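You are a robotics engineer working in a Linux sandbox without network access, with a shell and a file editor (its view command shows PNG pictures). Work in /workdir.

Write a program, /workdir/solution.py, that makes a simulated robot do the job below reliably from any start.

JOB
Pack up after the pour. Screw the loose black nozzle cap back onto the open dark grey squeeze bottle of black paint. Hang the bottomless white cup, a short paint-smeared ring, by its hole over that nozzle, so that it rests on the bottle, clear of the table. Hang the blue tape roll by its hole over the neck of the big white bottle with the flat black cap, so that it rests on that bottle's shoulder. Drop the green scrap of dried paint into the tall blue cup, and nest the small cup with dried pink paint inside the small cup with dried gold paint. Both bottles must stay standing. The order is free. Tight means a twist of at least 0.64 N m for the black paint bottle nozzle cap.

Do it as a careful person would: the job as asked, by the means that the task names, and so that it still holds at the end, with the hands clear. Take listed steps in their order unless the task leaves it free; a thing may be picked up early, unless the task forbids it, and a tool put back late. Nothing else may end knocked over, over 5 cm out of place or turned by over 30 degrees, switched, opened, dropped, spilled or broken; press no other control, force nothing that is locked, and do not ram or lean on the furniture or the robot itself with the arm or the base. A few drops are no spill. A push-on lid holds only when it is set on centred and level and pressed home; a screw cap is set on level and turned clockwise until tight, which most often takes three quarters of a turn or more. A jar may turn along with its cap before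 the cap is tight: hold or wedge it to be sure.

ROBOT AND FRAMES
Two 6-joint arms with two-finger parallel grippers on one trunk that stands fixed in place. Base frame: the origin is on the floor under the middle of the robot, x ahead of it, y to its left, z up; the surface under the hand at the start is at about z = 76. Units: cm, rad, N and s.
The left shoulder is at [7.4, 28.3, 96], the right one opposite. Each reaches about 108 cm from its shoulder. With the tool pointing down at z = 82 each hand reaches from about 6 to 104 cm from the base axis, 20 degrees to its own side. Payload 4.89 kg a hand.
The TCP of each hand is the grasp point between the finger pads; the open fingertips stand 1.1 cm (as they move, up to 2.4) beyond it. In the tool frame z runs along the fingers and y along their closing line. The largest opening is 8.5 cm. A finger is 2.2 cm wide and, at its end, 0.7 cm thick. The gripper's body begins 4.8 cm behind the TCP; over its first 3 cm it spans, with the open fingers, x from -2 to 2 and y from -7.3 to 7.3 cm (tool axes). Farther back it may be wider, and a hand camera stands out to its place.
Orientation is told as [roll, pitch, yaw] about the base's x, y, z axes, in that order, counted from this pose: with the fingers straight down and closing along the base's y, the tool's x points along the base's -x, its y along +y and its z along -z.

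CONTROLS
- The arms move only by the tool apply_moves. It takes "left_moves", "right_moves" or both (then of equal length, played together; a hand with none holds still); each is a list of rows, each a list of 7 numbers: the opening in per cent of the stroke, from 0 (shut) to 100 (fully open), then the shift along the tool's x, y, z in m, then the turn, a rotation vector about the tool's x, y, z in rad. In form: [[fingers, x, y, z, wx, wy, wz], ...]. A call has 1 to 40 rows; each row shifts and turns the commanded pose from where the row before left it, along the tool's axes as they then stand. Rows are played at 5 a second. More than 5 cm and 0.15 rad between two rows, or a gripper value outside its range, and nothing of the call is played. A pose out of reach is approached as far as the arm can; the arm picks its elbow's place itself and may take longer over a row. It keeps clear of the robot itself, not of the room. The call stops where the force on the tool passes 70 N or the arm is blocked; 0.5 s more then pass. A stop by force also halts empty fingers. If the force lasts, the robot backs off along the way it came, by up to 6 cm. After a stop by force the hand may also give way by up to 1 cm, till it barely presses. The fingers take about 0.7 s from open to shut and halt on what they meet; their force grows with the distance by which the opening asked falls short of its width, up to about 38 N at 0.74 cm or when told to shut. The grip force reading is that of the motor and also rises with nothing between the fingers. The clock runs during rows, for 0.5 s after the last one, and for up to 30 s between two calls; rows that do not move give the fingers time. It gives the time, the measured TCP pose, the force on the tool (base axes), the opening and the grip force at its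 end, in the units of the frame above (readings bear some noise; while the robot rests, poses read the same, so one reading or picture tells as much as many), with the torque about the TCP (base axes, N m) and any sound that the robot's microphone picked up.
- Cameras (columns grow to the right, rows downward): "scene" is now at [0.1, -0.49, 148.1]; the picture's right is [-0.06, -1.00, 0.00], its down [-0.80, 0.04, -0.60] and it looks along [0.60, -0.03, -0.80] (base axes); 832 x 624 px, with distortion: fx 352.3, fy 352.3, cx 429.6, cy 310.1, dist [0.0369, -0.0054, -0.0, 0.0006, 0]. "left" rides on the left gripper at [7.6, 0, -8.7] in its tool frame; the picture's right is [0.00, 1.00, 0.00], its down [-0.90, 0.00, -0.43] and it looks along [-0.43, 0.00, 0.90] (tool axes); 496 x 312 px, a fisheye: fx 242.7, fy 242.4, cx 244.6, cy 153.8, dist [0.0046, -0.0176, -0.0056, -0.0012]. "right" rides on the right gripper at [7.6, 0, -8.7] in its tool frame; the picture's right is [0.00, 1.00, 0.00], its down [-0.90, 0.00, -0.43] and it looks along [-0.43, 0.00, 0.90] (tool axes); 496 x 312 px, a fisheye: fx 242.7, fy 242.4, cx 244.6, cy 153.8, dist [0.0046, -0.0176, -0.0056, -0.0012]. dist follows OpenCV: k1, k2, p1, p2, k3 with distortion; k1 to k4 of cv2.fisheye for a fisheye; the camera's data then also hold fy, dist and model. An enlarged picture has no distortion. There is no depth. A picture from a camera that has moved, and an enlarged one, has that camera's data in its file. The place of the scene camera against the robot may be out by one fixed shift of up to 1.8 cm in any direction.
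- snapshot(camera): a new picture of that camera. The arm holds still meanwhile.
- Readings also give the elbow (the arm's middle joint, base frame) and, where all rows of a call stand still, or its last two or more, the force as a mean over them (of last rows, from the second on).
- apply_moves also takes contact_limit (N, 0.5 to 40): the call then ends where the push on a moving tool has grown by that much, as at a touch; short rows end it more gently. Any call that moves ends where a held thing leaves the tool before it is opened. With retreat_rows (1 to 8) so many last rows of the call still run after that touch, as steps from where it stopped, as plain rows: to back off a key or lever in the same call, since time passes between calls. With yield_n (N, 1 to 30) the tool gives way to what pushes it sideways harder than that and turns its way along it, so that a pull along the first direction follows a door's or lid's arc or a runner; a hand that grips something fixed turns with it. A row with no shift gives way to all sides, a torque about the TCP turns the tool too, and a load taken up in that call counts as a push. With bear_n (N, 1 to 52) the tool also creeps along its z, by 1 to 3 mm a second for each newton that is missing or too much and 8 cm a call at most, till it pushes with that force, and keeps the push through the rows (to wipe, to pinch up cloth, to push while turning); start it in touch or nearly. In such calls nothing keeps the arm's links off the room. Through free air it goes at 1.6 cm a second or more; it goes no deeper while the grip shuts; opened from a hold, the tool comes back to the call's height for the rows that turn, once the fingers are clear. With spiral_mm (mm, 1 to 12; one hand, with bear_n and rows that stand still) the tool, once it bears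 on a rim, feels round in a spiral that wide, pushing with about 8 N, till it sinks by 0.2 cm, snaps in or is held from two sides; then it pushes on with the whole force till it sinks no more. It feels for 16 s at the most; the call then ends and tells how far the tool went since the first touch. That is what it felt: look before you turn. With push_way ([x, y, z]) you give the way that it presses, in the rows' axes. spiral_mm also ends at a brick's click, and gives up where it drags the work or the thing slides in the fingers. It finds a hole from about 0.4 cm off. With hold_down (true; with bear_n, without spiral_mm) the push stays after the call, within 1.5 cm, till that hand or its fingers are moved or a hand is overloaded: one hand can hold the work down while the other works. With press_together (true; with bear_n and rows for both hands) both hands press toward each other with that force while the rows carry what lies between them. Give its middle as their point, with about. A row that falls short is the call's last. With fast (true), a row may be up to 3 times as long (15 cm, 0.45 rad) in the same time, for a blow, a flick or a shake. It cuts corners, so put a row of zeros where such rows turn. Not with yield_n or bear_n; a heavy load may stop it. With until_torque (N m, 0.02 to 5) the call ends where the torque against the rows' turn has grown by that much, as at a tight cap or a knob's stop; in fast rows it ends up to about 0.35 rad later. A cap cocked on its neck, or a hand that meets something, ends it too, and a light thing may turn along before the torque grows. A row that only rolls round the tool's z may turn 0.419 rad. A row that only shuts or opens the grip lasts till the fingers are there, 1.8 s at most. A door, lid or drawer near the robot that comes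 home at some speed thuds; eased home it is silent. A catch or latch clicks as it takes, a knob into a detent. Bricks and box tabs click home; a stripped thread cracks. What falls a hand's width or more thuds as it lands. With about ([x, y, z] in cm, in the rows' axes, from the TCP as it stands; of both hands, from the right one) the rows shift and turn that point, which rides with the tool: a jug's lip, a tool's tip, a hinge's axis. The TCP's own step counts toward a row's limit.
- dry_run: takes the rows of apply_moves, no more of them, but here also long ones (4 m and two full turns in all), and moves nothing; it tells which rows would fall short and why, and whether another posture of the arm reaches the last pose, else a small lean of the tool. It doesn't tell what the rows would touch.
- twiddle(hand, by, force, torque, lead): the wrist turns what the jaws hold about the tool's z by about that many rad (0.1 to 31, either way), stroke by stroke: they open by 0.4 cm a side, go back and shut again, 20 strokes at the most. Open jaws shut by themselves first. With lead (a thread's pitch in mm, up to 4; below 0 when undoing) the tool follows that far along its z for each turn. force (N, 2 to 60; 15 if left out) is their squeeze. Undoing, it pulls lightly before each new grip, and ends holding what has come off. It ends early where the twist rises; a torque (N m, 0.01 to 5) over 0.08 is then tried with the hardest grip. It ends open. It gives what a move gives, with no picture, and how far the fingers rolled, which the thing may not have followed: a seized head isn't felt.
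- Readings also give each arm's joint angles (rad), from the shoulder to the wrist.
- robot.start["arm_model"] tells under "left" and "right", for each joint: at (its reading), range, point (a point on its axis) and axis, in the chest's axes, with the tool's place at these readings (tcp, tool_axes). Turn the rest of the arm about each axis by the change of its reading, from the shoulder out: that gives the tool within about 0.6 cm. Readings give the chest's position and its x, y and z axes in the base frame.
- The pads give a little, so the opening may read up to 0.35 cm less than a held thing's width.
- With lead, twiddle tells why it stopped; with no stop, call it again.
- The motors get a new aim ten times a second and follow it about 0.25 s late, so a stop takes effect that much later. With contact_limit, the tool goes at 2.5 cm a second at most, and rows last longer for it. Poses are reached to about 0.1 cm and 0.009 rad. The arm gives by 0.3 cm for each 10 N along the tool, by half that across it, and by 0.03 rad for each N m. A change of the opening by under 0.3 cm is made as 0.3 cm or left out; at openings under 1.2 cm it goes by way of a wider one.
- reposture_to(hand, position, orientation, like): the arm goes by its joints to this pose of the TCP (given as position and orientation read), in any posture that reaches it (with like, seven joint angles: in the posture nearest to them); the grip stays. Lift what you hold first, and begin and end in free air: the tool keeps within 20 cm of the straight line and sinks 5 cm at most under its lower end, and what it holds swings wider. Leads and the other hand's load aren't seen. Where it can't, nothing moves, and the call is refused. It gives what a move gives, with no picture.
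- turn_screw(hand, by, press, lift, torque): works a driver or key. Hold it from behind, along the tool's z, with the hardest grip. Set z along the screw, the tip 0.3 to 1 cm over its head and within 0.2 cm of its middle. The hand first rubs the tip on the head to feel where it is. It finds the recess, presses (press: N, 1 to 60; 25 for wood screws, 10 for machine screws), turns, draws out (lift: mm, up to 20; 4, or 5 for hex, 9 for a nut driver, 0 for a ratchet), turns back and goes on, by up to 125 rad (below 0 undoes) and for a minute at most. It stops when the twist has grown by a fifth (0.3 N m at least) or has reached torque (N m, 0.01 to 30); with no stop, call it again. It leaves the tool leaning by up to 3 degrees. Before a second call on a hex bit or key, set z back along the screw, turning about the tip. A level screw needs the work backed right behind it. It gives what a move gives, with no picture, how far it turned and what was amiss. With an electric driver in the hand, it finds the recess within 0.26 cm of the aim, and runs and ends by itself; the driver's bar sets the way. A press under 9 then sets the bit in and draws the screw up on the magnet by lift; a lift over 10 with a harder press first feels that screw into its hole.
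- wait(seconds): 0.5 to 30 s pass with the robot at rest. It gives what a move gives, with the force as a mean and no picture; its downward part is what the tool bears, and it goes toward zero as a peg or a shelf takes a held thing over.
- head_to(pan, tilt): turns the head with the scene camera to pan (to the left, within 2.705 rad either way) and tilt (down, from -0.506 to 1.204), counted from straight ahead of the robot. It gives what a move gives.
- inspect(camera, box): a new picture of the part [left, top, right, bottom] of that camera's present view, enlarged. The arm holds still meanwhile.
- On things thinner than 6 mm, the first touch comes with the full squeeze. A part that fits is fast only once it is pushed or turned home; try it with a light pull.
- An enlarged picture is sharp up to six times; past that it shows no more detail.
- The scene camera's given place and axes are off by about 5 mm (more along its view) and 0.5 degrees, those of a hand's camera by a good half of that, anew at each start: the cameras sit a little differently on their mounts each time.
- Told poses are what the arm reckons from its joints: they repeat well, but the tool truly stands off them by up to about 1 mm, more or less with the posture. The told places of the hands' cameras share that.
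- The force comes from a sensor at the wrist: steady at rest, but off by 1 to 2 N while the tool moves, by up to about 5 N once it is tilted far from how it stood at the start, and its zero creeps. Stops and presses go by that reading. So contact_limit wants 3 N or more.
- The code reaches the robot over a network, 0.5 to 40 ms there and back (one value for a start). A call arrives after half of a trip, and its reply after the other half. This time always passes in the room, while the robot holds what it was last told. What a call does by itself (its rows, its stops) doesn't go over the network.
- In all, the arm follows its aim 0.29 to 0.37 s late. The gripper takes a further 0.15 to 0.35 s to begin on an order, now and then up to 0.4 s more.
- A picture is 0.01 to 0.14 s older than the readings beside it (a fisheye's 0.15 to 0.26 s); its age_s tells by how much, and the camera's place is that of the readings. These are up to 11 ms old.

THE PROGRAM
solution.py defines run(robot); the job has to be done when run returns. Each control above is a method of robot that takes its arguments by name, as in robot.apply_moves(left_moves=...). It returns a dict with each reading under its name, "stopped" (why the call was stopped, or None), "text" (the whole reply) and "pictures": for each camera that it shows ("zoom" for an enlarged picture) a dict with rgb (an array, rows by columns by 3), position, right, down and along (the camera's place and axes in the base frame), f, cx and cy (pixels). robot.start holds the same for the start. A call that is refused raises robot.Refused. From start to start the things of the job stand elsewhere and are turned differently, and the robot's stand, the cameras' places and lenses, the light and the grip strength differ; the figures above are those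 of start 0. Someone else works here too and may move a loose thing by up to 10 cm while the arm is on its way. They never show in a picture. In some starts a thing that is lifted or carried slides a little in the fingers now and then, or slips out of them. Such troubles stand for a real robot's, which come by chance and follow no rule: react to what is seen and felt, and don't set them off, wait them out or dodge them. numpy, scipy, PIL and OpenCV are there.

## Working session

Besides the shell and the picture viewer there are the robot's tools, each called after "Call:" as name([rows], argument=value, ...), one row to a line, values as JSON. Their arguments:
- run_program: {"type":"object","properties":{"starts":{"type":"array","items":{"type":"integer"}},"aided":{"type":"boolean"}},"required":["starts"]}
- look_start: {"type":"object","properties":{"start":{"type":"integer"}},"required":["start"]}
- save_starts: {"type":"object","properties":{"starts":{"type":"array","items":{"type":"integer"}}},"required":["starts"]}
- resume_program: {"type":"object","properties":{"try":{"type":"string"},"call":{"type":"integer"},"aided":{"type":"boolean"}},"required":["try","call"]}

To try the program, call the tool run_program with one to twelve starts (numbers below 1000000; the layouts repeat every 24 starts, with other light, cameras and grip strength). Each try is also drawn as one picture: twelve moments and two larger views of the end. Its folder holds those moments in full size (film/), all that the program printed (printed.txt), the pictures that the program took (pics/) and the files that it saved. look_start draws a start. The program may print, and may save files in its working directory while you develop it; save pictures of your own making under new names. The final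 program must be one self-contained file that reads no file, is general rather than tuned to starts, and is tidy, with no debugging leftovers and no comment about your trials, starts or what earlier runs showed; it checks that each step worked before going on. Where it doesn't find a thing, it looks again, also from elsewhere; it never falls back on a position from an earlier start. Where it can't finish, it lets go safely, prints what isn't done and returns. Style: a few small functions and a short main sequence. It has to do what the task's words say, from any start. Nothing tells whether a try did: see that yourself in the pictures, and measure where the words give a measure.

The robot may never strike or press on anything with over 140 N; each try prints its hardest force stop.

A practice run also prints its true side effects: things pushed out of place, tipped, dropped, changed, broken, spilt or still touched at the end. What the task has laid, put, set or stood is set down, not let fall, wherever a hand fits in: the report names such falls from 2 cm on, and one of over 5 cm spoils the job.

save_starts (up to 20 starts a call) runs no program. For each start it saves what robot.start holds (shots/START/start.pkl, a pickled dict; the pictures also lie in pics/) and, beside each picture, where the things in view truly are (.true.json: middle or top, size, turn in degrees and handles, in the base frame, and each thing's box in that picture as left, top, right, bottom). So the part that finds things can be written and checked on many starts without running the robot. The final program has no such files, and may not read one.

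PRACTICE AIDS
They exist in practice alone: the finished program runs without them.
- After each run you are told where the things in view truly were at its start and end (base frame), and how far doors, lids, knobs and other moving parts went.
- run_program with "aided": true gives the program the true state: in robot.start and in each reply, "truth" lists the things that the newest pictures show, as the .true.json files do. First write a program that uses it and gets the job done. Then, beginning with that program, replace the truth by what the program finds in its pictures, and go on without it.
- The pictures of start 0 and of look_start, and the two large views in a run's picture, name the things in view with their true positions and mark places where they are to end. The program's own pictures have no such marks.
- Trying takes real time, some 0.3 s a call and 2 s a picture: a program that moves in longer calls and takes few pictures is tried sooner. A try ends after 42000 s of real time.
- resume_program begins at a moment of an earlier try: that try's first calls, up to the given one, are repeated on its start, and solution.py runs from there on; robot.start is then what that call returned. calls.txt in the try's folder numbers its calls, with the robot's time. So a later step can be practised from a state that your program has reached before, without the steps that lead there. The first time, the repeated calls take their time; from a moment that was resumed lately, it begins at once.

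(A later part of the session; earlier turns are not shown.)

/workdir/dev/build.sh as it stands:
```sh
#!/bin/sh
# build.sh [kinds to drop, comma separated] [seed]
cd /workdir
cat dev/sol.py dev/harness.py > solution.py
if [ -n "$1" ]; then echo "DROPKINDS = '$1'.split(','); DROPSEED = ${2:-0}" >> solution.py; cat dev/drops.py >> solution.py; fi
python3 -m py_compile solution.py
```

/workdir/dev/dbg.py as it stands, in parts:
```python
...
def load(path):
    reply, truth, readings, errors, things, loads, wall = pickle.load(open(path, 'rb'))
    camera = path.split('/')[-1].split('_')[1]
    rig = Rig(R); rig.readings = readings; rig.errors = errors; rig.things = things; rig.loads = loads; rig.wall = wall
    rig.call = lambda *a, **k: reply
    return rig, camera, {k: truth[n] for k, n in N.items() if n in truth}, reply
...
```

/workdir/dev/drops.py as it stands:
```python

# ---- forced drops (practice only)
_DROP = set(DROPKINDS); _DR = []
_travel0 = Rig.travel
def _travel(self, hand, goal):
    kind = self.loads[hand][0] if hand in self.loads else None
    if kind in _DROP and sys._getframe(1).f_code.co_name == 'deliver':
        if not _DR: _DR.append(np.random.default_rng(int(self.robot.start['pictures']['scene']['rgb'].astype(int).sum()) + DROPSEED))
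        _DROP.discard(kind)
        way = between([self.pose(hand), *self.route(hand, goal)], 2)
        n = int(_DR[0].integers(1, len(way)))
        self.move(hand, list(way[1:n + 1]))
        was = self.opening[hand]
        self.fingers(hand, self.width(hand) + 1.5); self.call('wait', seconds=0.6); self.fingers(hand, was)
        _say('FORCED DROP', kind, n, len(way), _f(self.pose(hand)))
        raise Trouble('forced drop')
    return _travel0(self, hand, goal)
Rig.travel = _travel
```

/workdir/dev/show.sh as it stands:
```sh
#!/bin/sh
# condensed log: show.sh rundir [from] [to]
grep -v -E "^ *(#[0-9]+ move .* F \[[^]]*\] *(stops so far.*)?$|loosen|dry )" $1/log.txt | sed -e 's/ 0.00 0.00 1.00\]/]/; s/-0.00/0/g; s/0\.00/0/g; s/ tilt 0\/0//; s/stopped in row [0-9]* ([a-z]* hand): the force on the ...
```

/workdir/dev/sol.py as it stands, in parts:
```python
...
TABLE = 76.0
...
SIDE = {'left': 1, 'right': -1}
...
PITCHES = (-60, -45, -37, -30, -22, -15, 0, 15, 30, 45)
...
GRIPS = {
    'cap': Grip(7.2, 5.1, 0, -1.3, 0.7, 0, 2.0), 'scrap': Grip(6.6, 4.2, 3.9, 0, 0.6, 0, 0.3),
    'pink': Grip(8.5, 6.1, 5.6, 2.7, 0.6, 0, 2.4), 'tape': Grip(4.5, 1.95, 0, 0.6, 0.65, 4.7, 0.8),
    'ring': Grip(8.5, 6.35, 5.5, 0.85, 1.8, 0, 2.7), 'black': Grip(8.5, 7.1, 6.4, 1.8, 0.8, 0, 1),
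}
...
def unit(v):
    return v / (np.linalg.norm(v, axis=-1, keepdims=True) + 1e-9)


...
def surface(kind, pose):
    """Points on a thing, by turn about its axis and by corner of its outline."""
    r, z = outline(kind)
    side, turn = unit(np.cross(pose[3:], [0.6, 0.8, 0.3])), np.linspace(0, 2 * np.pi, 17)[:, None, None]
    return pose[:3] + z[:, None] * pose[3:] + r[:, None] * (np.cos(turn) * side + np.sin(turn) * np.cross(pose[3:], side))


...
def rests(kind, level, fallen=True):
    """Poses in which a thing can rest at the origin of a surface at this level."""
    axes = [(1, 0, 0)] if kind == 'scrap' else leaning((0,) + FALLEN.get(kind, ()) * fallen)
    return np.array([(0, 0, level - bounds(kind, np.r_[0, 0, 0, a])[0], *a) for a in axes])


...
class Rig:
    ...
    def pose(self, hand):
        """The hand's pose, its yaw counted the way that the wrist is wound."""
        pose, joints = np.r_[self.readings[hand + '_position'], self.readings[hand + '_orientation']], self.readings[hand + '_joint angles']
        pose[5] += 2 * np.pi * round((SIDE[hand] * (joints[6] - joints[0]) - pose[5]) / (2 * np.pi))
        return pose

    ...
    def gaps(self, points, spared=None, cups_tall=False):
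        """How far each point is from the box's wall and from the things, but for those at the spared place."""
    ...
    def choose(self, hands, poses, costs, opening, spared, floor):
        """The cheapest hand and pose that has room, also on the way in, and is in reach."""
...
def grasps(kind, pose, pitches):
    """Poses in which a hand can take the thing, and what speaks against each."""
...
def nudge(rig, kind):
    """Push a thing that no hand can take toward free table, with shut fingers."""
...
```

```bash
cd /workdir && cat > dev/t_nudge.py <<'EOF'
import sys; sys.path.insert(0,'/workdir/dev')
from dbg import *
import time
f=sorted(glob.glob('/workdir/runs/018_start11/c*_scene_overview.pkl'))[-1]
rig,cam,T,reply=load(f)
base={k:v.copy() for k,v in rig.things.items()}
rig.reaches=lambda *a: True; rig.route=lambda h,g:[g]; rig.fingers=lambda *a: None; rig.park=lambda *a: None; rig.travel=lambda *a: None
moves=[]
rig.move=lambda h,p,*a,**k: moves.append(p[-1]) or True
g=np.random.default_rng(1)
P=lambda x,y,z: np.array([x,y,z,0,0,1.])
for kind,centre in (('ring',(52,0)),('cap',(47,8)),('scrap',(48,13)),('pink',(39,-17)),('tape',(48,-25))):
    things={k:base[k] for k in ('black','white','blue','gold')}
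    if kind in('cap','scrap'): things.update(pink=P(39,-8,79),tape=P(45,-37,77.2))
    if kind=='pink': things.update(tape=P(45,-37,77.2))
    res=[]
    while len(res)<30:
        rs=rests(kind,TABLE); tilt=np.round(rs[:,5],2); t=g.choice(np.unique(tilt)); pose=rs[g.choice(np.flatnonzero(tilt==t))].copy()
        pose[:2]=centre+g.normal(0,8,2)
        if kind=='scrap': a=g.uniform(0,6.3); pose[3:5]=np.cos(a),np.sin(a)
        rig.things=dict(things)
        def clear(p): return rig.gaps(surface(kind,p)).min()>-(0.8 if abs(p[0]-52)+abs(p[1]-15)<9 else 0) and 31<p[0]<rig.wall-2
        if not clear(pose): continue
        path=[pose[:2].round()]
        for n in range(6):
            rig.things=dict(things,**{kind:pose})
            try: rig.choose(SIDE,*grasps(kind,pose,PITCHES),GRIPS[kind].wide,pose,TABLE); res.append(n); break
            except Cramped: pass
            moves.clear()
            try: nudge(rig,kind)
            except Trouble: res.append('X'); print(kind,'stuck',path,pose[3:].round(1)); break
            d=(moves[1]-moves[0])[:3]; d=d-1.4*unit(d); rig.things=dict(things)
            for s in range(10):
                if clear(pose+np.r_[d/10,0,0,0]): pose=pose+np.r_[d/10,0,0,0]
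            path.append(pose[:2].round())
        else: res.append('L'); print(kind,'loop',path,pose[3:].round(1))
    print(kind,''.join(map(str,res)),flush=True)
EOF
time python3 dev/t_nudge.py 2>&1 | sed 's/array//g; s/\.//g; s/  */ /g' | cut -c1-150
```

```text
ring stuck [([59, 3])] [-1 0 -02]
ring stuck [([ 48, -13]), ([ 53, -11])] [ 1 0 -02]
ring stuck [([ 53, -10]), ([ 57, -13])] [ 09 03 -02]
ring stuck [([51, -8]), ([57, -6])] [ 0 0 -1]
ring stuck [([57, 7])] [ 1 0 -02]
ring stuck [([55, -7])] [ 0 0 -1]
ring stuck [([48, 7]), ([54, 7])] [ 02 -1 -02]
ring stuck [([54, 6])] [ 05 09 -02]
ring stuck [([54, 7])] [-09 -03 -02]
ring stuck [([58, 2])] [ 0 0 -1]
ring stuck [([57, -5])] [ 0 0 -1]
ring stuck [([55, -5])] [ 0 0 -1]
ring stuck [([57, 12])] [-09 03 -02]
ring stuck [([57, -7])] [ 0 0 -1]
ring stuck [([47, -8]), ([53, -8])] [-09 03 -02]
ring stuck [([52, 7])] [0 0 1]
ring stuck [([ 53, -13]), ([ 58, -13])] [-05 -09 -02]
ring X0XXXXXX000XX0X0XX00X0X00XXX00
cap stuck [([ 55, -14])] [-07 03 -06]
cap stuck [([48, 7]), ([53, 8])] [0 0 1]
cap stuck [([51, 6])] [ 05 -06 -06]
cap stuck [([47, 8]), ([53, 8])] [0 0 1]
cap stuck [([55, 9])] [0 0 1]
cap stuck [([45, 3]), ([42, -2]), ([45, -4])] [ 02 -08 -06]
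cap stuck [([54, 4])] [-09 03 -0 ]
cap stuck [([59, 8])] [0 0 1]
cap stuck [([55, 6])] [-1 0 -0]
cap 0X001000000X000X00X0000X0XX0XX
scrap stuck [([59, 8])] [09 03 0 ]
scrap stuck [([47, 8]), ([53, 8])] [09 04 0 ]
scrap stuck [([55, 5])] [ 09 -04 0 ]
scrap stuck [([58, 19])] [-06 08 0 ]
scrap stuck [([56, 8])] [-1 01 0 ]
scrap stuck [([56, 6])] [-06 -08 0 ]
scrap stuck [([47, 11]), ([50, 6])] [ 1 -03 0 ]
scrap stuck [([55, 7])] [-04 09 0 ]
scrap stuck [([49, 12])] [-08 06 0 ]
scrap X0X101000X10X00X0X00X00001XX00
pink 010000000100000000000000001010
tape loop [([ 49, -50]), ([ 50, -44]), ([ 51, -39]), ([ 52, -33]), ([ 52, -30]), ([ 58, -30]), ([ 59, -29])] [09 03 0 ]
tape loop [([ 45, -36]), ([ 48, -32]), ([ 45, -27]), ([ 45, -27]), ([ 45, -27]), ([ 45, -27]), ([ 45, -27])] [ 09 -03 0 ]
tape stuck [([ 44, -29]), ([ 50, -31]), ([ 48, -29]), ([ 53, -31]), ([ 54, -29]), ([ 58, -26])] [ 09 -03 0 ]
tape loop [([ 51, -38]), ([ 52, -32]), ([ 53, -27]), ([ 53, -27]), ([ 53, -27]), ([ 53, -27]), ([ 53, -27])] [05 09 0 ]
tape stuck [([ 54, -10]), ([57, -9])] [02 1 0 ]
tape stuck [([44, -8]), ([49, -9]), ([55, -9]), ([59, -6])] [09 03 0 ]
tape stuck [([ 45, -11]), ([ 51, -10]), ([56, -8])] [09 03 0 ]
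tape loop [([ 57, -31]), ([ 57, -31]), ([ 57, -31]), ([ 57, -31]), ([ 57, -31]), ([ 57, -31]), ([ 57, -31])] [02 1 0 ]
tape loop [([ 45, -30]), ([ 50, -31]), ([ 47, -27]), ([ 46, -25]), ([ 46, -25]), ([ 46, -25]), ([ 46, -25])] [08 06 0 ]
tape stuck [([ 56, -11])] [-1 0 0]
tape 00LLXLX0X00X0L00L00000000000X0
real	0m40.515s
user	0m37.407s
sys	0m3.187s
```

```bash
cd /workdir && sh dev/build.sh && rm -rf runs/00* runs/010* runs/012* runs/013* runs/014*
```

```text
(no output)
```

Call:
run_program(starts=[14,15,16,17,18,19,20,21,22,23,24,25], aided=true)

```text
start 14: the program ran to its end; ended at 284 s after 150 calls; force stops 0; side effects: none; picture: runs/020_start14/film.png
truly, at the start (base frame, cm): black paint bottle middle [40.0, 10.0, 86.4], turned -90.0 degrees; bottomless plastic cup middle [85.0, 10.0, 86.8], turned -90.0 degrees; masking tape middle [35.0, -27.0, 77.2], turned -90.0 degrees; bottle of titanium white acrylic middle [42.0, -10.0, 88.4], turned -90.0 degrees; dried paint skin middle [28.9, 21.9, 76.6], turned 0.0 degrees; blue rinsing cup middle [42.0, 25.0, 81.5], turned -90.0 degrees; used cup with dried pink paint middle [29.0, 2.0, 79.0], turned -90.0 degrees; used cup with dried gold paint middle [29.0, -12.0, 79.0], turned -90.0 degrees; titanium white acrylic cap middle [42.0, -10.0, 100.3], turned -90.0 degrees
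truly, at the end (base frame, cm): black paint bottle middle [40.1, 10.0, 86.4], turned -90.0 degrees; bottomless plastic cup middle [40.1, 10.0, 96.0], turned -105.0 degrees; masking tape middle [42.0, -10.0, 98.2], turned -75.0 degrees; bottle of titanium white acrylic middle [42.0, -10.0, 88.4], turned -90.0 degrees; dried paint skin middle [42.4, 24.9, 77.0], turned 97.0 degrees; blue rinsing cup middle [42.0, 25.1, 81.5], turned -90.0 degrees; used cup with dried pink paint middle [28.9, -12.1, 81.1], turned -90.0 degrees; used cup with dried gold paint middle [28.9, -12.1, 79.0], turned -90.0 degrees; white mixing cup middle [60.0, -56.0, 80.8], turned -90.0 degrees; titanium white acrylic cap middle [42.0, -10.0, 100.3], turned -90.0 degrees; wooden stir stick middle [58.0, -67.0, 76.1], turned -8.0 degrees
truly, parts that move: paint spinner turns from 0 (shut) to 360 (open) degrees: -0 at the start, -0 to 0.1 on the way, 0.1 at the end
All done.

start 15: the program ran to its end; ended at 459 s after 276 calls; force stops 0; side effects: none; picture: runs/020_start15/film.png
truly, at the start (base frame, cm): black paint bottle middle [50.0, -5.0, 86.4], turned -90.0 degrees; bottomless plastic cup middle [95.0, -5.0, 86.8], turned -90.0 degrees; masking tape middle [45.0, -42.0, 77.2], turned -90.0 degrees; bottle of titanium white acrylic middle [52.0, -25.0, 88.4], turned -90.0 degrees; dried paint skin middle [38.9, 6.9, 76.6], turned 0.0 degrees; blue rinsing cup middle [52.0, 10.0, 81.5], turned -90.0 degrees; used cup with dried pink paint middle [39.0, -13.0, 79.0], turned -90.0 degrees; used cup with dried gold paint middle [39.0, -27.0, 79.0], turned -90.0 degrees; titanium white acrylic cap middle [52.0, -25.0, 100.3], turned -90.0 degrees
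truly, at the end (base frame, cm): black paint bottle middle [50.1, -4.9, 86.4], turned -105.0 degrees; bottomless plastic cup middle [50.0, -4.9, 96.1], turned -104.0 degrees; masking tape middle [52.0, -25.0, 97.9], turned -60.0 degrees; bottle of titanium white acrylic middle [52.0, -25.0, 88.4], turned -90.0 degrees; dried paint skin middle [52.2, 9.8, 77.0], turned 73.0 degrees; blue rinsing cup middle [52.0, 10.0, 81.5], turned -90.0 degrees; used cup with dried pink paint middle [38.9, -27.0, 81.1], turned -91.0 degrees; used cup with dried gold paint middle [38.9, -27.0, 79.0], turned -90.0 degrees; titanium white acrylic cap middle [52.0, -25.0, 100.3], turned -90.0 degrees
truly, parts that move: paint spinner turns from 0 (shut) to 360 (open) degrees: -0 at the start, -0 to -0 on the way, 0 at the end
Trouble with the cap: lost sight of the black.
Trouble with the ring: the ring would not go down.
Trouble with the ring: lost sight of the cap.
All done.

start 16: the program ran to its end; ended at 291 s after 151 calls; force stops 0; side effects: none; picture: runs/020_start16/film.png
truly, at the start (base frame, cm): black paint bottle middle [50.0, 5.0, 86.4], turned -90.0 degrees; bottomless plastic cup middle [95.0, 5.0, 86.8], turned -90.0 degrees; masking tape middle [45.0, -32.0, 77.2], turned -90.0 degrees; bottle of titanium white acrylic middle [52.0, -15.0, 88.4], turned -90.0 degrees; dried paint skin middle [38.9, 16.9, 76.6], turned 0.0 degrees; blue rinsing cup middle [52.0, 20.0, 81.5], turned -90.0 degrees; used cup with dried pink paint middle [39.0, -3.0, 79.0], turned -90.0 degrees; used cup with dried gold paint middle [39.0, -17.0, 79.0], turned -90.0 degrees; titanium white acrylic cap middle [52.0, -15.0, 100.3], turned -90.0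 degrees
truly, at the end (base frame, cm): black paint bottle middle [49.9, 5.0, 86.4], turned -94.0 degrees; bottomless plastic cup middle [50.0, 5.0, 96.0], turned -104.0 degrees; masking tape middle [52.0, -15.0, 97.9], turned -60.0 degrees; bottle of titanium white acrylic middle [52.0, -15.0, 88.4], turned -90.0 degrees; dried paint skin middle [52.4, 19.8, 77.0], turned 77.0 degrees; blue rinsing cup middle [52.1, 20.1, 81.5], turned -91.0 degrees; used cup with dried pink paint middle [38.8, -17.1, 81.2], turned -106.0 degrees; used cup with dried gold paint middle [38.8, -17.1, 79.0], turned -90.0 degrees; titanium white acrylic cap middle [52.0, -15.0, 100.3], turned -90.0 degrees
truly, parts that move: paint spinner turns from 0 (shut) to 360 (open) degrees: -0 at the start, -0 to -0 on the way, -0 at the end
All done.

start 17: the program ran to its end; ended at 319 s after 179 calls; force stops 0; side effects: none; picture: runs/020_start17/film.png
truly, at the start (base frame, cm): black paint bottle middle [45.0, 15.0, 86.4], turned -90.0 degrees; bottomless plastic cup middle [90.0, 15.0, 86.8], turned -90.0 degrees; masking tape middle [40.0, -22.0, 77.2], turned -90.0 degrees; bottle of titanium white acrylic middle [47.0, -5.0, 88.4], turned -90.0 degrees; dried paint skin middle [33.9, 26.9, 76.6], turned 0.0 degrees; blue rinsing cup middle [47.0, 30.0, 81.5], turned -90.0 degrees; used cup with dried pink paint middle [34.0, 7.0, 79.0], turned -90.0 degrees; used cup with dried gold paint middle [34.0, -7.0, 79.0], turned -90.0 degrees; titanium white acrylic cap middle [47.0, -5.0, 100.3], turned -90.0 degrees; black paint bottle nozzle cap middle [44.0, 43.0, 78.3], turned -90.0 degrees
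truly, at the end (base frame, cm): black paint bottle middle [45.2, 15.0, 86.4], turned -90.0 degrees; bottomless plastic cup middle [45.2, 15.0, 96.0], turned -90.0 degrees; masking tape middle [47.0, -5.0, 98.2], turned -75.0 degrees; bottle of titanium white acrylic middle [47.0, -5.0, 88.4], turned -90.0 degrees; dried paint skin middle [47.4, 29.9, 77.0], turned 94.0 degrees; blue rinsing cup middle [47.0, 30.0, 81.5], turned -90.0 degrees; used cup with dried pink paint middle [34.0, -7.0, 81.2], turned -105.0 degrees; used cup with dried gold paint middle [34.0, -7.0, 79.0], turned -90.0 degrees; black paint bottle nozzle cap middle [45.2, 15.0, 97.8], turned -30.0 degrees; white mixing cup middle [65.0, -51.0, 80.8], turned -90.0 degrees
truly, parts that move: paint spinner turns from 0 (shut) to 360 (open) degrees: -0 at the start, -0 to -0 on the way, -0 at the end
Trouble with the ring: stopped in row 4 (left hand): the held thing left the tool; the commanded pose is now the measured one.
Trouble with drawing the left hand back: the left hand fell short.
All done.

start 18: the program ran to its end; ended at 310 s after 170 calls; force stops 0; side effects: none; picture: runs/020_start18/film.png
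truly, at the start (base frame, cm): black paint bottle middle [50.0, 10.0, 86.4], turned -90.0 degrees; bottomless plastic cup middle [95.0, 10.0, 86.8], turned -90.0 degrees; masking tape middle [45.0, -27.0, 77.2], turned -90.0 degrees; bottle of titanium white acrylic middle [52.0, -10.0, 88.4], turned -90.0 degrees; dried paint skin middle [38.9, 21.9, 76.6], turned 0.0 degrees; blue rinsing cup middle [52.0, 25.0, 81.5], turned -90.0 degrees; used cup with dried pink paint middle [39.0, 2.0, 79.0], turned -90.0 degrees; used cup with dried gold paint middle [39.0, -12.0, 79.0], turned -90.0 degrees; titanium white acrylic cap middle [52.0, -10.0, 100.3], turned -90.0 degrees; black paint bottle nozzle cap middle [49.0, 38.0, 78.3], turned -90.0 degrees
truly, at the end (base frame, cm): black paint bottle middle [50.0, 9.8, 86.4], turned -90.0 degrees; bottomless plastic cup middle [50.0, 9.8, 96.0], turned -98.0 degrees; masking tape middle [52.0, -10.0, 98.1], turned -70.0 degrees; bottle of titanium white acrylic middle [52.0, -10.0, 88.4], turned -90.0 degrees; dried paint skin middle [52.0, 25.2, 77.0], turned 91.0 degrees; blue rinsing cup middle [52.0, 25.2, 81.5], turned -90.0 degrees; used cup with dried pink paint middle [38.8, -12.2, 81.2], turned -105.0 degrees; used cup with dried gold paint middle [38.8, -12.2, 79.0], turned -89.0 degrees
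truly, parts that move: paint spinner turns from 0 (shut) to 360 (open) degrees: -0 at the start, -0 to -0 on the way, 0 at the end
Trouble with the ring: stopped in row 6 (left hand): the held thing left the tool; the commanded pose is now the measured one.
All done.

start 19: the program ran to its end; ended at 282 s after 150 calls; force stops 0; side effects: none; picture: runs/020_start19/film.png
truly, at the start (base frame, cm): black paint bottle middle [45.0, 10.0, 86.4], turned -90.0 degrees; bottomless plastic cup middle [90.0, 10.0, 86.8], turned -90.0 degrees; masking tape middle [40.0, -27.0, 77.2], turned -90.0 degrees; bottle of titanium white acrylic middle [47.0, -10.0, 88.4], turned -90.0 degrees; dried paint skin middle [33.9, 21.9, 76.6], turned 0.0 degrees; blue rinsing cup middle [47.0, 25.0, 81.5], turned -90.0 degrees; used cup with dried pink paint middle [34.0, 2.0, 79.0], turned -90.0 degrees; used cup with dried gold paint middle [34.0, -12.0, 79.0], turned -90.0 degrees; titanium white acrylic cap middle [47.0, -10.0, 100.3], turned -90.0 degrees
truly, at the end (base frame, cm): black paint bottle middle [44.9, 10.0, 86.4], turned -90.0 degrees; bottomless plastic cup middle [44.9, 10.1, 96.1], turned -90.0 degrees; masking tape middle [47.0, -10.0, 98.2], turned -73.0 degrees; bottle of titanium white acrylic middle [47.0, -10.0, 88.4], turned -90.0 degrees; dried paint skin middle [47.0, 25.4, 77.6], turned 74.0 degrees; blue rinsing cup middle [47.1, 25.2, 81.5], turned -91.0 degrees; used cup with dried pink paint middle [34.0, -12.0, 81.1], turned -88.0 degrees; used cup with dried gold paint middle [34.0, -12.0, 79.0], turned -90.0 degrees; white mixing cup middle [65.0, -56.0, 80.8], turned -90.0 degrees; titanium white acrylic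 cap middle [47.0, -10.0, 100.3], turned -90.0 degrees
truly, parts that move: paint spinner turns from 0 (shut) to 360 (open) degrees: -0 at the start, -0 to -0 on the way, 0 at the end
Trouble with the ring: stopped in row 9 (left hand): the held thing left the tool; the commanded pose is now the measured one.
All done.

start 20: the program ran to its end; ended at 313 s after 174 calls; force stops 0; side effects: none; picture: runs/020_start20/film.png
truly, at the start (base frame, cm): black paint bottle middle [45.0, 0.0, 86.4], turned -90.0 degrees; bottomless plastic cup middle [90.0, 0.0, 86.8], turned -90.0 degrees; masking tape middle [40.0, -37.0, 77.2], turned -90.0 degrees; bottle of titanium white acrylic middle [47.0, -20.0, 88.4], turned -90.0 degrees; dried paint skin middle [33.9, 11.9, 76.6], turned 0.0 degrees; blue rinsing cup middle [47.0, 15.0, 81.5], turned -90.0 degrees; used cup with dried pink paint middle [34.0, -8.0, 79.0], turned -90.0 degrees; used cup with dried gold paint middle [34.0, -22.0, 79.0], turned -90.0 degrees; titanium white acrylic cap middle [47.0, -20.0, 100.3], turned -90.0 degrees
truly, at the end (base frame, cm): black paint bottle middle [45.1, 0.1, 86.4], turned -105.0 degrees; bottomless plastic cup middle [45.2, 0.0, 96.1], turned -105.0 degrees; masking tape middle [47.0, -20.0, 98.2], turned -75.0 degrees; bottle of titanium white acrylic middle [47.0, -20.0, 88.4], turned -90.0 degrees; dried paint skin middle [47.1, 15.0, 77.0], turned 77.0 degrees; blue rinsing cup middle [47.0, 15.1, 81.5], turned -90.0 degrees; used cup with dried pink paint middle [33.9, -22.0, 81.2], turned -105.0 degrees; used cup with dried gold paint middle [33.9, -22.0, 79.0], turned -90.0 degrees; titanium white acrylic cap middle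 [47.0, -20.0, 100.3], turned -90.0 degrees; white mixing cup middle [65.0, -66.0, 80.8], turned -90.0 degrees
truly, parts that move: paint spinner turns from 0 (shut) to 360 (open) degrees: -0 at the start, -0.2 to -0 on the way, -0.2 at the end
Trouble with the ring: stopped in row 4 (left hand): the held thing left the tool; the commanded pose is now the measured one.
All done.

start 21: the program ran to its end; ended at 295 s after 168 calls; force stops 0; side effects: none; picture: runs/020_start21/film.png
truly, at the start (base frame, cm): black paint bottle middle [45.0, 10.0, 86.4], turned -90.0 degrees; bottomless plastic cup middle [90.0, 10.0, 86.8], turned -90.0 degrees; masking tape middle [40.0, -27.0, 77.2], turned -90.0 degrees; bottle of titanium white acrylic middle [47.0, -10.0, 88.4], turned -90.0 degrees; dried paint skin middle [33.9, 21.9, 76.6], turned 0.0 degrees; blue rinsing cup middle [47.0, 25.0, 81.5], turned -90.0 degrees; used cup with dried pink paint middle [34.0, 2.0, 79.0], turned -90.0 degrees; used cup with dried gold paint middle [34.0, -12.0, 79.0], turned -90.0 degrees; titanium white acrylic cap middle [47.0, -10.0, 100.3], turned -90.0 degrees; black paint bottle nozzle cap middle [44.0, 38.0, 78.3], turned -90.0 degrees
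truly, at the end (base frame, cm): black paint bottle middle [44.8, 9.8, 86.4], turned -91.0 degrees; bottomless plastic cup middle [44.8, 9.8, 96.0], turned -105.0 degrees; masking tape middle [47.0, -10.0, 98.2], turned -74.0 degrees; bottle of titanium white acrylic middle [47.0, -10.0, 88.4], turned -90.0 degrees; dried paint skin middle [47.2, 24.9, 77.0], turned 90.0 degrees; blue rinsing cup middle [47.0, 25.0, 81.5], turned -90.0 degrees; used cup with dried pink paint middle [34.0, -12.0, 81.1], turned -91.0 degrees; used cup with dried gold paint middle [34.0, -12.0, 79.0], turned -90.0 degrees; white mixing cup middle [65.0, -56.0, 80.8], turned -90.0 degrees; titanium white acrylic cap middle [47.0, -10.0, 100.3], turned -90.0 degrees
truly, parts that move: paint spinner turns from 0 (shut) to 360 (open) degrees: -0 at the start, -0 to -0 on the way, -0 at the end
All done.

start 22: the program ran to its end; ended at 382 s after 225 calls; force stops 0; side effects: none; picture: runs/020_start22/film.png
truly, at the start (base frame, cm): black paint bottle middle [45.0, 0.0, 86.4], turned -90.0 degrees; bottomless plastic cup middle [90.0, 0.0, 86.8], turned -90.0 degrees; masking tape middle [40.0, -37.0, 77.2], turned -90.0 degrees; bottle of titanium white acrylic middle [47.0, -20.0, 88.4], turned -90.0 degrees; dried paint skin middle [33.9, 11.9, 76.6], turned 0.0 degrees; blue rinsing cup middle [47.0, 15.0, 81.5], turned -90.0 degrees; used cup with dried pink paint middle [34.0, -8.0, 79.0], turned -90.0 degrees; used cup with dried gold paint middle [34.0, -22.0, 79.0], turned -90.0 degrees; titanium white acrylic cap middle [47.0, -20.0, 100.3], turned -90.0 degrees
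truly, at the end (base frame, cm): black paint bottle middle [45.0, 0.1, 86.4], turned -89.0 degrees; bottomless plastic cup middle [90.0, 0.0, 86.8], turned -90.0 degrees; masking tape middle [47.0, -20.0, 98.2], turned -75.0 degrees; bottle of titanium white acrylic middle [47.0, -20.0, 88.4], turned -90.0 degrees; dried paint skin middle [47.3, 14.9, 77.0], turned 73.0 degrees; blue rinsing cup middle [47.0, 15.1, 81.5], turned -90.0 degrees; used cup with dried pink paint middle [33.8, -22.1, 81.2], turned -106.0 degrees; used cup with dried gold paint middle [33.8, -22.1, 79.0], turned -89.0 degrees; titanium white acrylic cap middle [47.0, -20.0, 100.3], turned -90.0 degrees; white mixing cup middle [65.0, -66.0, 80.8], turned -90.0 degrees
truly, parts that move: paint spinner turns from 0 (shut) to 360 (open) degrees: -0 at the start, -0 to -0 on the way, -0 at the end
Trouble with the cap: stopped in row 10 (left hand): the held thing left the tool; the commanded pose is now the measured one.
Not done: cap, ring

start 23: the program ran to its end; ended at 278 s after 150 calls; force stops 0; side effects: none; picture: runs/020_start23/film.png
truly, at the start (base frame, cm): black paint bottle middle [55.0, 15.0, 86.4], turned -90.0 degrees; bottomless plastic cup middle [100.0, 15.0, 86.8], turned -90.0 degrees; masking tape middle [50.0, -22.0, 77.2], turned -90.0 degrees; bottle of titanium white acrylic middle [57.0, -5.0, 88.4], turned -90.0 degrees; dried paint skin middle [43.9, 26.9, 76.6], turned 0.0 degrees; blue rinsing cup middle [57.0, 30.0, 81.5], turned -90.0 degrees; used cup with dried pink paint middle [44.0, 7.0, 79.0], turned -90.0 degrees; used cup with dried gold paint middle [44.0, -7.0, 79.0], turned -90.0 degrees; titanium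 white acrylic cap middle [57.0, -5.0, 100.3], turned -90.0 degrees; black paint bottle nozzle cap middle [54.0, 43.0, 78.3], turned -90.0 degrees
truly, at the end (base frame, cm): black paint bottle middle [55.1, 14.9, 86.4], turned -90.0 degrees; bottomless plastic cup middle [55.0, 14.9, 96.1], turned -89.0 degrees; masking tape middle [57.1, -4.9, 98.2], turned -74.0 degrees; bottle of titanium white acrylic middle [57.0, -5.0, 88.4], turned -90.0 degrees; dried paint skin middle [57.1, 30.0, 77.0], turned 89.0 degrees; blue rinsing cup middle [57.0, 30.0, 81.5], turned -90.0 degrees; used cup with dried pink paint middle [44.0, -7.1, 81.2], turned -100.0 degrees; used cup with dried gold paint middle [44.0, -7.1, 79.0], turned -92.0 degrees; black paint bottle nozzle cap middle [55.1, 14.9, 97.9], turned -20.0 degrees
truly, parts that move: paint spinner turns from 0 (shut) to 360 (open) degrees: -0 at the start, -0 to -0 on the way, 0 at the end
All done.

start 24: the program ran to its end; ended at 278 s after 150 calls; force stops 0; side effects: none; picture: runs/020_start24/film.png
truly, at the start (base frame, cm): black paint bottle middle [40.0, 10.0, 86.4], turned -90.0 degrees; bottomless plastic cup middle [85.0, 10.0, 86.8], turned -90.0 degrees; masking tape middle [35.0, -27.0, 77.2], turned -90.0 degrees; bottle of titanium white acrylic middle [42.0, -10.0, 88.4], turned -90.0 degrees; dried paint skin middle [28.9, 21.9, 76.6], turned 0.0 degrees; blue rinsing cup middle [42.0, 25.0, 81.5], turned -90.0 degrees; used cup with dried pink paint middle [29.0, 2.0, 79.0], turned -90.0 degrees; used cup with dried gold paint middle [29.0, -12.0, 79.0], turned -90.0 degrees; titanium white acrylic cap middle [42.0, -10.0, 100.3], turned -90.0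 degrees; black paint bottle nozzle cap middle [39.0, 38.0, 78.3], turned -90.0 degrees
truly, at the end (base frame, cm): black paint bottle middle [39.9, 9.9, 86.4], turned -90.0 degrees; bottomless plastic cup middle [39.9, 9.9, 96.1], turned -105.0 degrees; masking tape middle [42.1, -10.0, 98.1], turned -72.0 degrees; bottle of titanium white acrylic middle [42.0, -10.0, 88.4], turned -90.0 degrees; dried paint skin middle [42.2, 24.9, 77.0], turned 92.0 degrees; blue rinsing cup middle [42.0, 25.0, 81.5], turned -90.0 degrees; used cup with dried pink paint middle [29.0, -11.9, 81.1], turned -107.0 degrees; used cup with dried gold paint middle [29.0, -11.9, 79.0], turned -89.0 degrees; white mixing cup middle [60.0, -56.0, 80.8], turned -90.0 degrees; titanium white acrylic cap middle [42.0, -10.0, 100.3], turned -90.0 degrees; wooden stir stick middle [58.0, -67.0, 76.1], turned -8.0 degrees
truly, parts that move: paint spinner turns from 0 (shut) to 360 (open) degrees: -0 at the start, -0 to -0 on the way, -0 at the end
All done.

start 25: the program crashed; ended at 46 s after 42 calls; force stops 0; side effects: none; picture: runs/020_start25/film.png
truly, at the start (base frame, cm): black paint bottle middle [50.0, 15.0, 86.4], turned -90.0 degrees; bottomless plastic cup middle [95.0, 15.0, 86.8], turned -90.0 degrees; masking tape middle [45.0, -22.0, 77.2], turned -90.0 degrees; bottle of titanium white acrylic middle [52.0, -5.0, 88.4], turned -90.0 degrees; dried paint skin middle [38.9, 26.9, 76.6], turned 0.0 degrees; blue rinsing cup middle [52.0, 30.0, 81.5], turned -90.0 degrees; used cup with dried pink paint middle [39.0, 7.0, 79.0], turned -90.0 degrees; used cup with dried gold paint middle [39.0, -7.0, 79.0], turned -90.0 degrees;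 titanium white acrylic cap middle [52.0, -5.0, 100.3], turned -90.0 degrees
truly, at the end (base frame, cm): black paint bottle middle [50.0, 15.0, 86.4], turned -90.0 degrees; bottomless plastic cup middle [95.0, 15.0, 86.8], turned -90.0 degrees; masking tape middle [45.0, -22.0, 77.2], turned -90.0 degrees; bottle of titanium white acrylic middle [52.0, -5.0, 88.4], turned -90.0 degrees; dried paint skin middle [38.9, 26.9, 76.6], turned 0.0 degrees; blue rinsing cup middle [52.0, 30.0, 81.5], turned -90.0 degrees; used cup with dried pink paint middle [39.0, 7.0, 79.0], turned -90.0 degrees; used cup with dried gold paint middle [39.0, -7.0, 79.0], turned -90.0 degrees; titanium white acrylic cap middle [52.0, -5.0, 100.3], turned -90.0 degrees; black paint bottle nozzle cap middle [49.0, 43.0, 78.3], turned -90.0 degrees
Traceback (most recent call last):
  File "solution.py", line 1036, in run
    try: _run0(robot)
         ~~~~~^^^^^^^
  File "solution.py", line 964, in run
    calibrate(rig)
    ~~~~~~~~~^^^^^
  File "solution.py", line 996, in g
    try: r = fn(*a, **k)
             ~~^^^^^^^^^
  File "solution.py", line 675, in calibrate
    views, (x, y) = [('scene', rig.look('scene'))], rig.things['black'][:2]
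                                                    ~~~~~~~~~~^^^^^^^^^
KeyError: 'black'
```

```bash
cd /workdir && sh dev/show.sh runs/020_start25 | head -40; for s in 17 18 19 20; do echo == $s; sh dev/show.sh runs/020_start$s 1 2000 | sed -n '/^bring (ring/,$p' | grep -E "fingers|left the tool|held|choose|hunt|confirm|TOUCH" | cut -c1-160 | head -9; done
```

```text
survey ((black,white,blue,tape,pink,gold,cap)) #1 t=1
  hunt black (0,None) 
  hunt white (0.20,[19.85 -40.84 88.50]) ERR [-32.15 -35.84 0.10]
  track white 1.5 (0.12,[19.94 -40.83 88.50]) ERR [-32.06 -35.83 0.10]
  confirm white (0.12,[19.94 -40.83 88.50]) ERR [-32.06 -35.83 0.10]
  hunt blue (0.06,[40.38 -19.55 81.50]) ERR [-11.62 -49.55 0]
  hunt tape (0,None) 
  hunt pink (0.53,[39.91 7.71 78.97]) ERR [0.91 0.71 -0.03]
  hunt gold (0.57,[39.81 -6.56 78.97]) ERR [0.81 0.44 -0.03]
  hunt cap (0.19,[19.74 29.25 78.20]) ERR [-29.26 -13.75 -0.10]
  track cap 1.5 (0.13,[19.51 29.08 78.20]) ERR [-29.49 -13.92 -0.10]
  confirm cap (0.13,[19.51 29.08 78.20]) ERR [-29.49 -13.92 -0.10]
  hunt black (0,None) 
  hunt white (0.16,[19.74 39.32 88.50]) ERR [-32.26 44.32 0.10]
  track white 1.5 (0.14,[19.58 41.47 88.50]) ERR [-32.42 46.47 0.10]
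  confirm white (0.14,[19.58 41.47 88.50]) ERR [-32.42 46.47 0.10]
  hunt blue (0.07,[41.05 -19.12 81.50]) ERR [-10.95 -49.12 0]
  hunt tape (0,None) 
  hunt cap (0.17,[7.34 -50.87 78.20]) ERR [-41.66 -93.87 -0.10]
  track cap 1.5 (0.10,[8.26 -48.80 78.20]) ERR [-40.74 -91.80 -0.10]
  confirm cap (0.10,[8.26 -48.80 78.20]) ERR [-40.74 -91.80 -0.10]
  hunt black (0.07,[23.80 15.22 86.40]) ERR [-26.20 0.22 0]
  hunt white (0.19,[35.35 -17.68 88.50]) ERR [-16.65 -12.68 0.10]
  track white 1.5 (0.14,[35.25 -17.42 88.50]) ERR [-16.75 -12.42 0.10]
  confirm white (0.25,[35.17 -18.62 89.43 -0.03 -0.19 0.98]) ERR [-16.83 -13.62 1.03] tilt 11/0
  hunt blue (0.05,[40.81 -11.41 81.50]) ERR [-11.19 -41.41 0]
  hunt tape (0,None) 
  hunt cap (0.31,[21.58 14.23 78.20]) ERR [-27.42 -28.77 -0.10]
  track cap 1.5 (0.19,[19.98 15.59 78.20]) ERR [-29.02 -27.41 -0.10]
  confirm cap (0.19,[19.98 15.59 78.20]) ERR [-29.02 -27.41 -0.10]
  hunt black (0.08,[23.81 15.23 86.40]) ERR [-26.19 0.23 0]
  hunt white (0.21,[27.31 3.96 88.50]) ERR [-24.69 8.96 0.10]
  track white 1.5 (0.16,[27.03 4.71 88.50]) ERR [-24.97 9.71 0.10]
  confirm white (0.16,[27.03 4.71 88.50]) ERR [-24.97 9.71 0.10]
  hunt blue (0.05,[40.81 -11.40 81.50]) ERR [-11.19 -41.40 0]
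  hunt tape (0,None) 
  hunt cap (0.25,[21.44 12.24 78.20]) ERR [-27.56 -30.76 -0.10]
  track cap 1.5 (0.13,[20.86 14.36 78.20]) ERR [-28.14 -28.64 -0.10]
  confirm cap (0.13,[20.86 14.36 78.20]) ERR [-28.14 -28.64 -0.10]
  hunt black (0.09,[25.08 -13.63 86.40]) ERR [-24.92 -28.63 0]
== 17
    hunt ring (0.50,[89.61 15.24 86.78]) ERR [-0.39 0.24 -0.02]
      choose (left,[89.61 15.24 87.63 0 0 -0.26]) room [10.25] wall 57.55
    #149 fingers left [89.96 14.91 87.90 0 0.01 -0.26] w 5.6 2.2 F [-0.1, -0.1, 2.6] 
    #150 move left [89.84 14.91 93.80 0 0 -0.26] w 5.52 0.0 F [0.4, -0.6, -1.0] stopped in row 4 (left hand): the held thing left the tool;  stopped in row 4 (l
    !! pick Trouble('stopped in row 4 (left hand): the held thing left the tool; the commanded pose is now the measured one')
    #152 fingers left [89.84 14.91 93.79 0 0 -0.26] w 7.52 0.0 F [0.1, -0.7, -0.8] 
    hunt ring (0.49,[89.61 15.22 86.78]) ERR [-0.49 0.32 -0.02]
    confirm ring (0.53,[89.63 15.12 86.78]) ERR [-0.47 0.22 -0.02]
      choose (left,[89.63 15.12 87.63 0 0 -0.26]) room [10.23] wall 57.55
== 18
    hunt ring (0.53,[95.48 10.28 86.78]) ERR [0.48 0.28 -0.02]
      choose (left,[95.48 10.27 87.59 0 -0.26 -0.52]) room [7.05] wall 63.30
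    #138 fingers left [94.96 10.17 88.07 0 -0.26 -0.53] w 5.66 4.2 F [-2.0, 0.8, 3.0] 
    choose (left,[49.75 9.77 96.88 0 -0.26 -0.52]) room [7.89] wall 63.30
    #141 move left [79.21 9.41 107.62 0 -0.26 -0.53] w 5.47 0.1 F [-1.0, 0.7, 0.4] stopped in row 6 (left hand): the held thing left the tool;  heard: thud stop
    !! deliver Trouble('stopped in row 6 (left hand): the held thing left the tool; the commanded pose is now the measured one')
    #143 fingers left [79.20 9.41 107.62 0 -0.26 -0.53] w 7.49 0.0 F [-1.4, 1.1, 1.3] 
    hunt ring (0.44,[85.82 8.92 86.78]) ERR [0.12 0.22 -0.02]
    confirm ring (0.54,[85.89 8.94 86.78]) ERR [0.19 0.24 -0.02]
== 19
    hunt ring (0.48,[90.62 10.31 86.78]) ERR [0.62 0.31 -0.02]
      choose (left,[90.63 10.31 87.59 0 -0.26 -0.52]) room [8.55] wall 57.67
    #138 fingers left [89.87 9.91 87.97 0 -0.27 -0.52] w 5.69 4.0 F [0.4, -0.1, 2.2] 
    choose (left,[44.60 10.03 96.89 0 -0.25 -0.52]) room [7.59] wall 57.67
      held [0.17 0.12 1.63 -0.28 0.01 -0.96] ERR [0.16 0.09 -0.05] tilt 1/0
    #144 move left [44.58 10.12 100.51 0 -0.28 -0.52] w 5.52 0.0 F [0.2, 0.0, 0.9] stopped in row 9 (left hand): the held thing left the tool;  stopped in row 9
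    !! deliver Trouble('stopped in row 9 (left hand): the held thing left the tool; the commanded pose is now the measured one')
    #146 fingers left [44.58 10.12 100.51 0 -0.28 -0.52] w 7.51 0.1 F [0.2, -0.1, 1.0] 
== 20
    hunt ring (0.49,[90.23 0.06 86.78]) ERR [0.23 0.06 -0.02]
      choose (left,[90.24 0.05 87.59 0 -0.26 -0.52]) room [7.38] wall 57.55
      choose (left,[86.36 7.22 87.81 0 0 -0.26]) room [10.49] wall 57.55
    #144 fingers left [86.28 7.11 87.91 -0.01 0 -0.27] w 5.44 5.4 F [-0.9, 0.5, 2.4] 
    #145 move left [86.31 7.10 93.77 0 0 -0.27] w 5.56 0.1 F [-0.3, -0.2, -0.7] stopped in row 4 (left hand): the held thing left the tool;  stopped in row 4 (l
    !! pick Trouble('stopped in row 4 (left hand): the held thing left the tool; the commanded pose is now the measured one')
    #147 fingers left [86.31 7.09 93.77 0 0 -0.27] w 7.57 0.1 F [-0.2, 0.0, -0.7] 
    hunt ring (0.43,[86.20 7.33 86.78]) ERR [-0.10 0.23 -0.02]
    confirm ring (0.49,[86.32 7.21 86.78]) ERR [0.02 0.11 -0.02]
```

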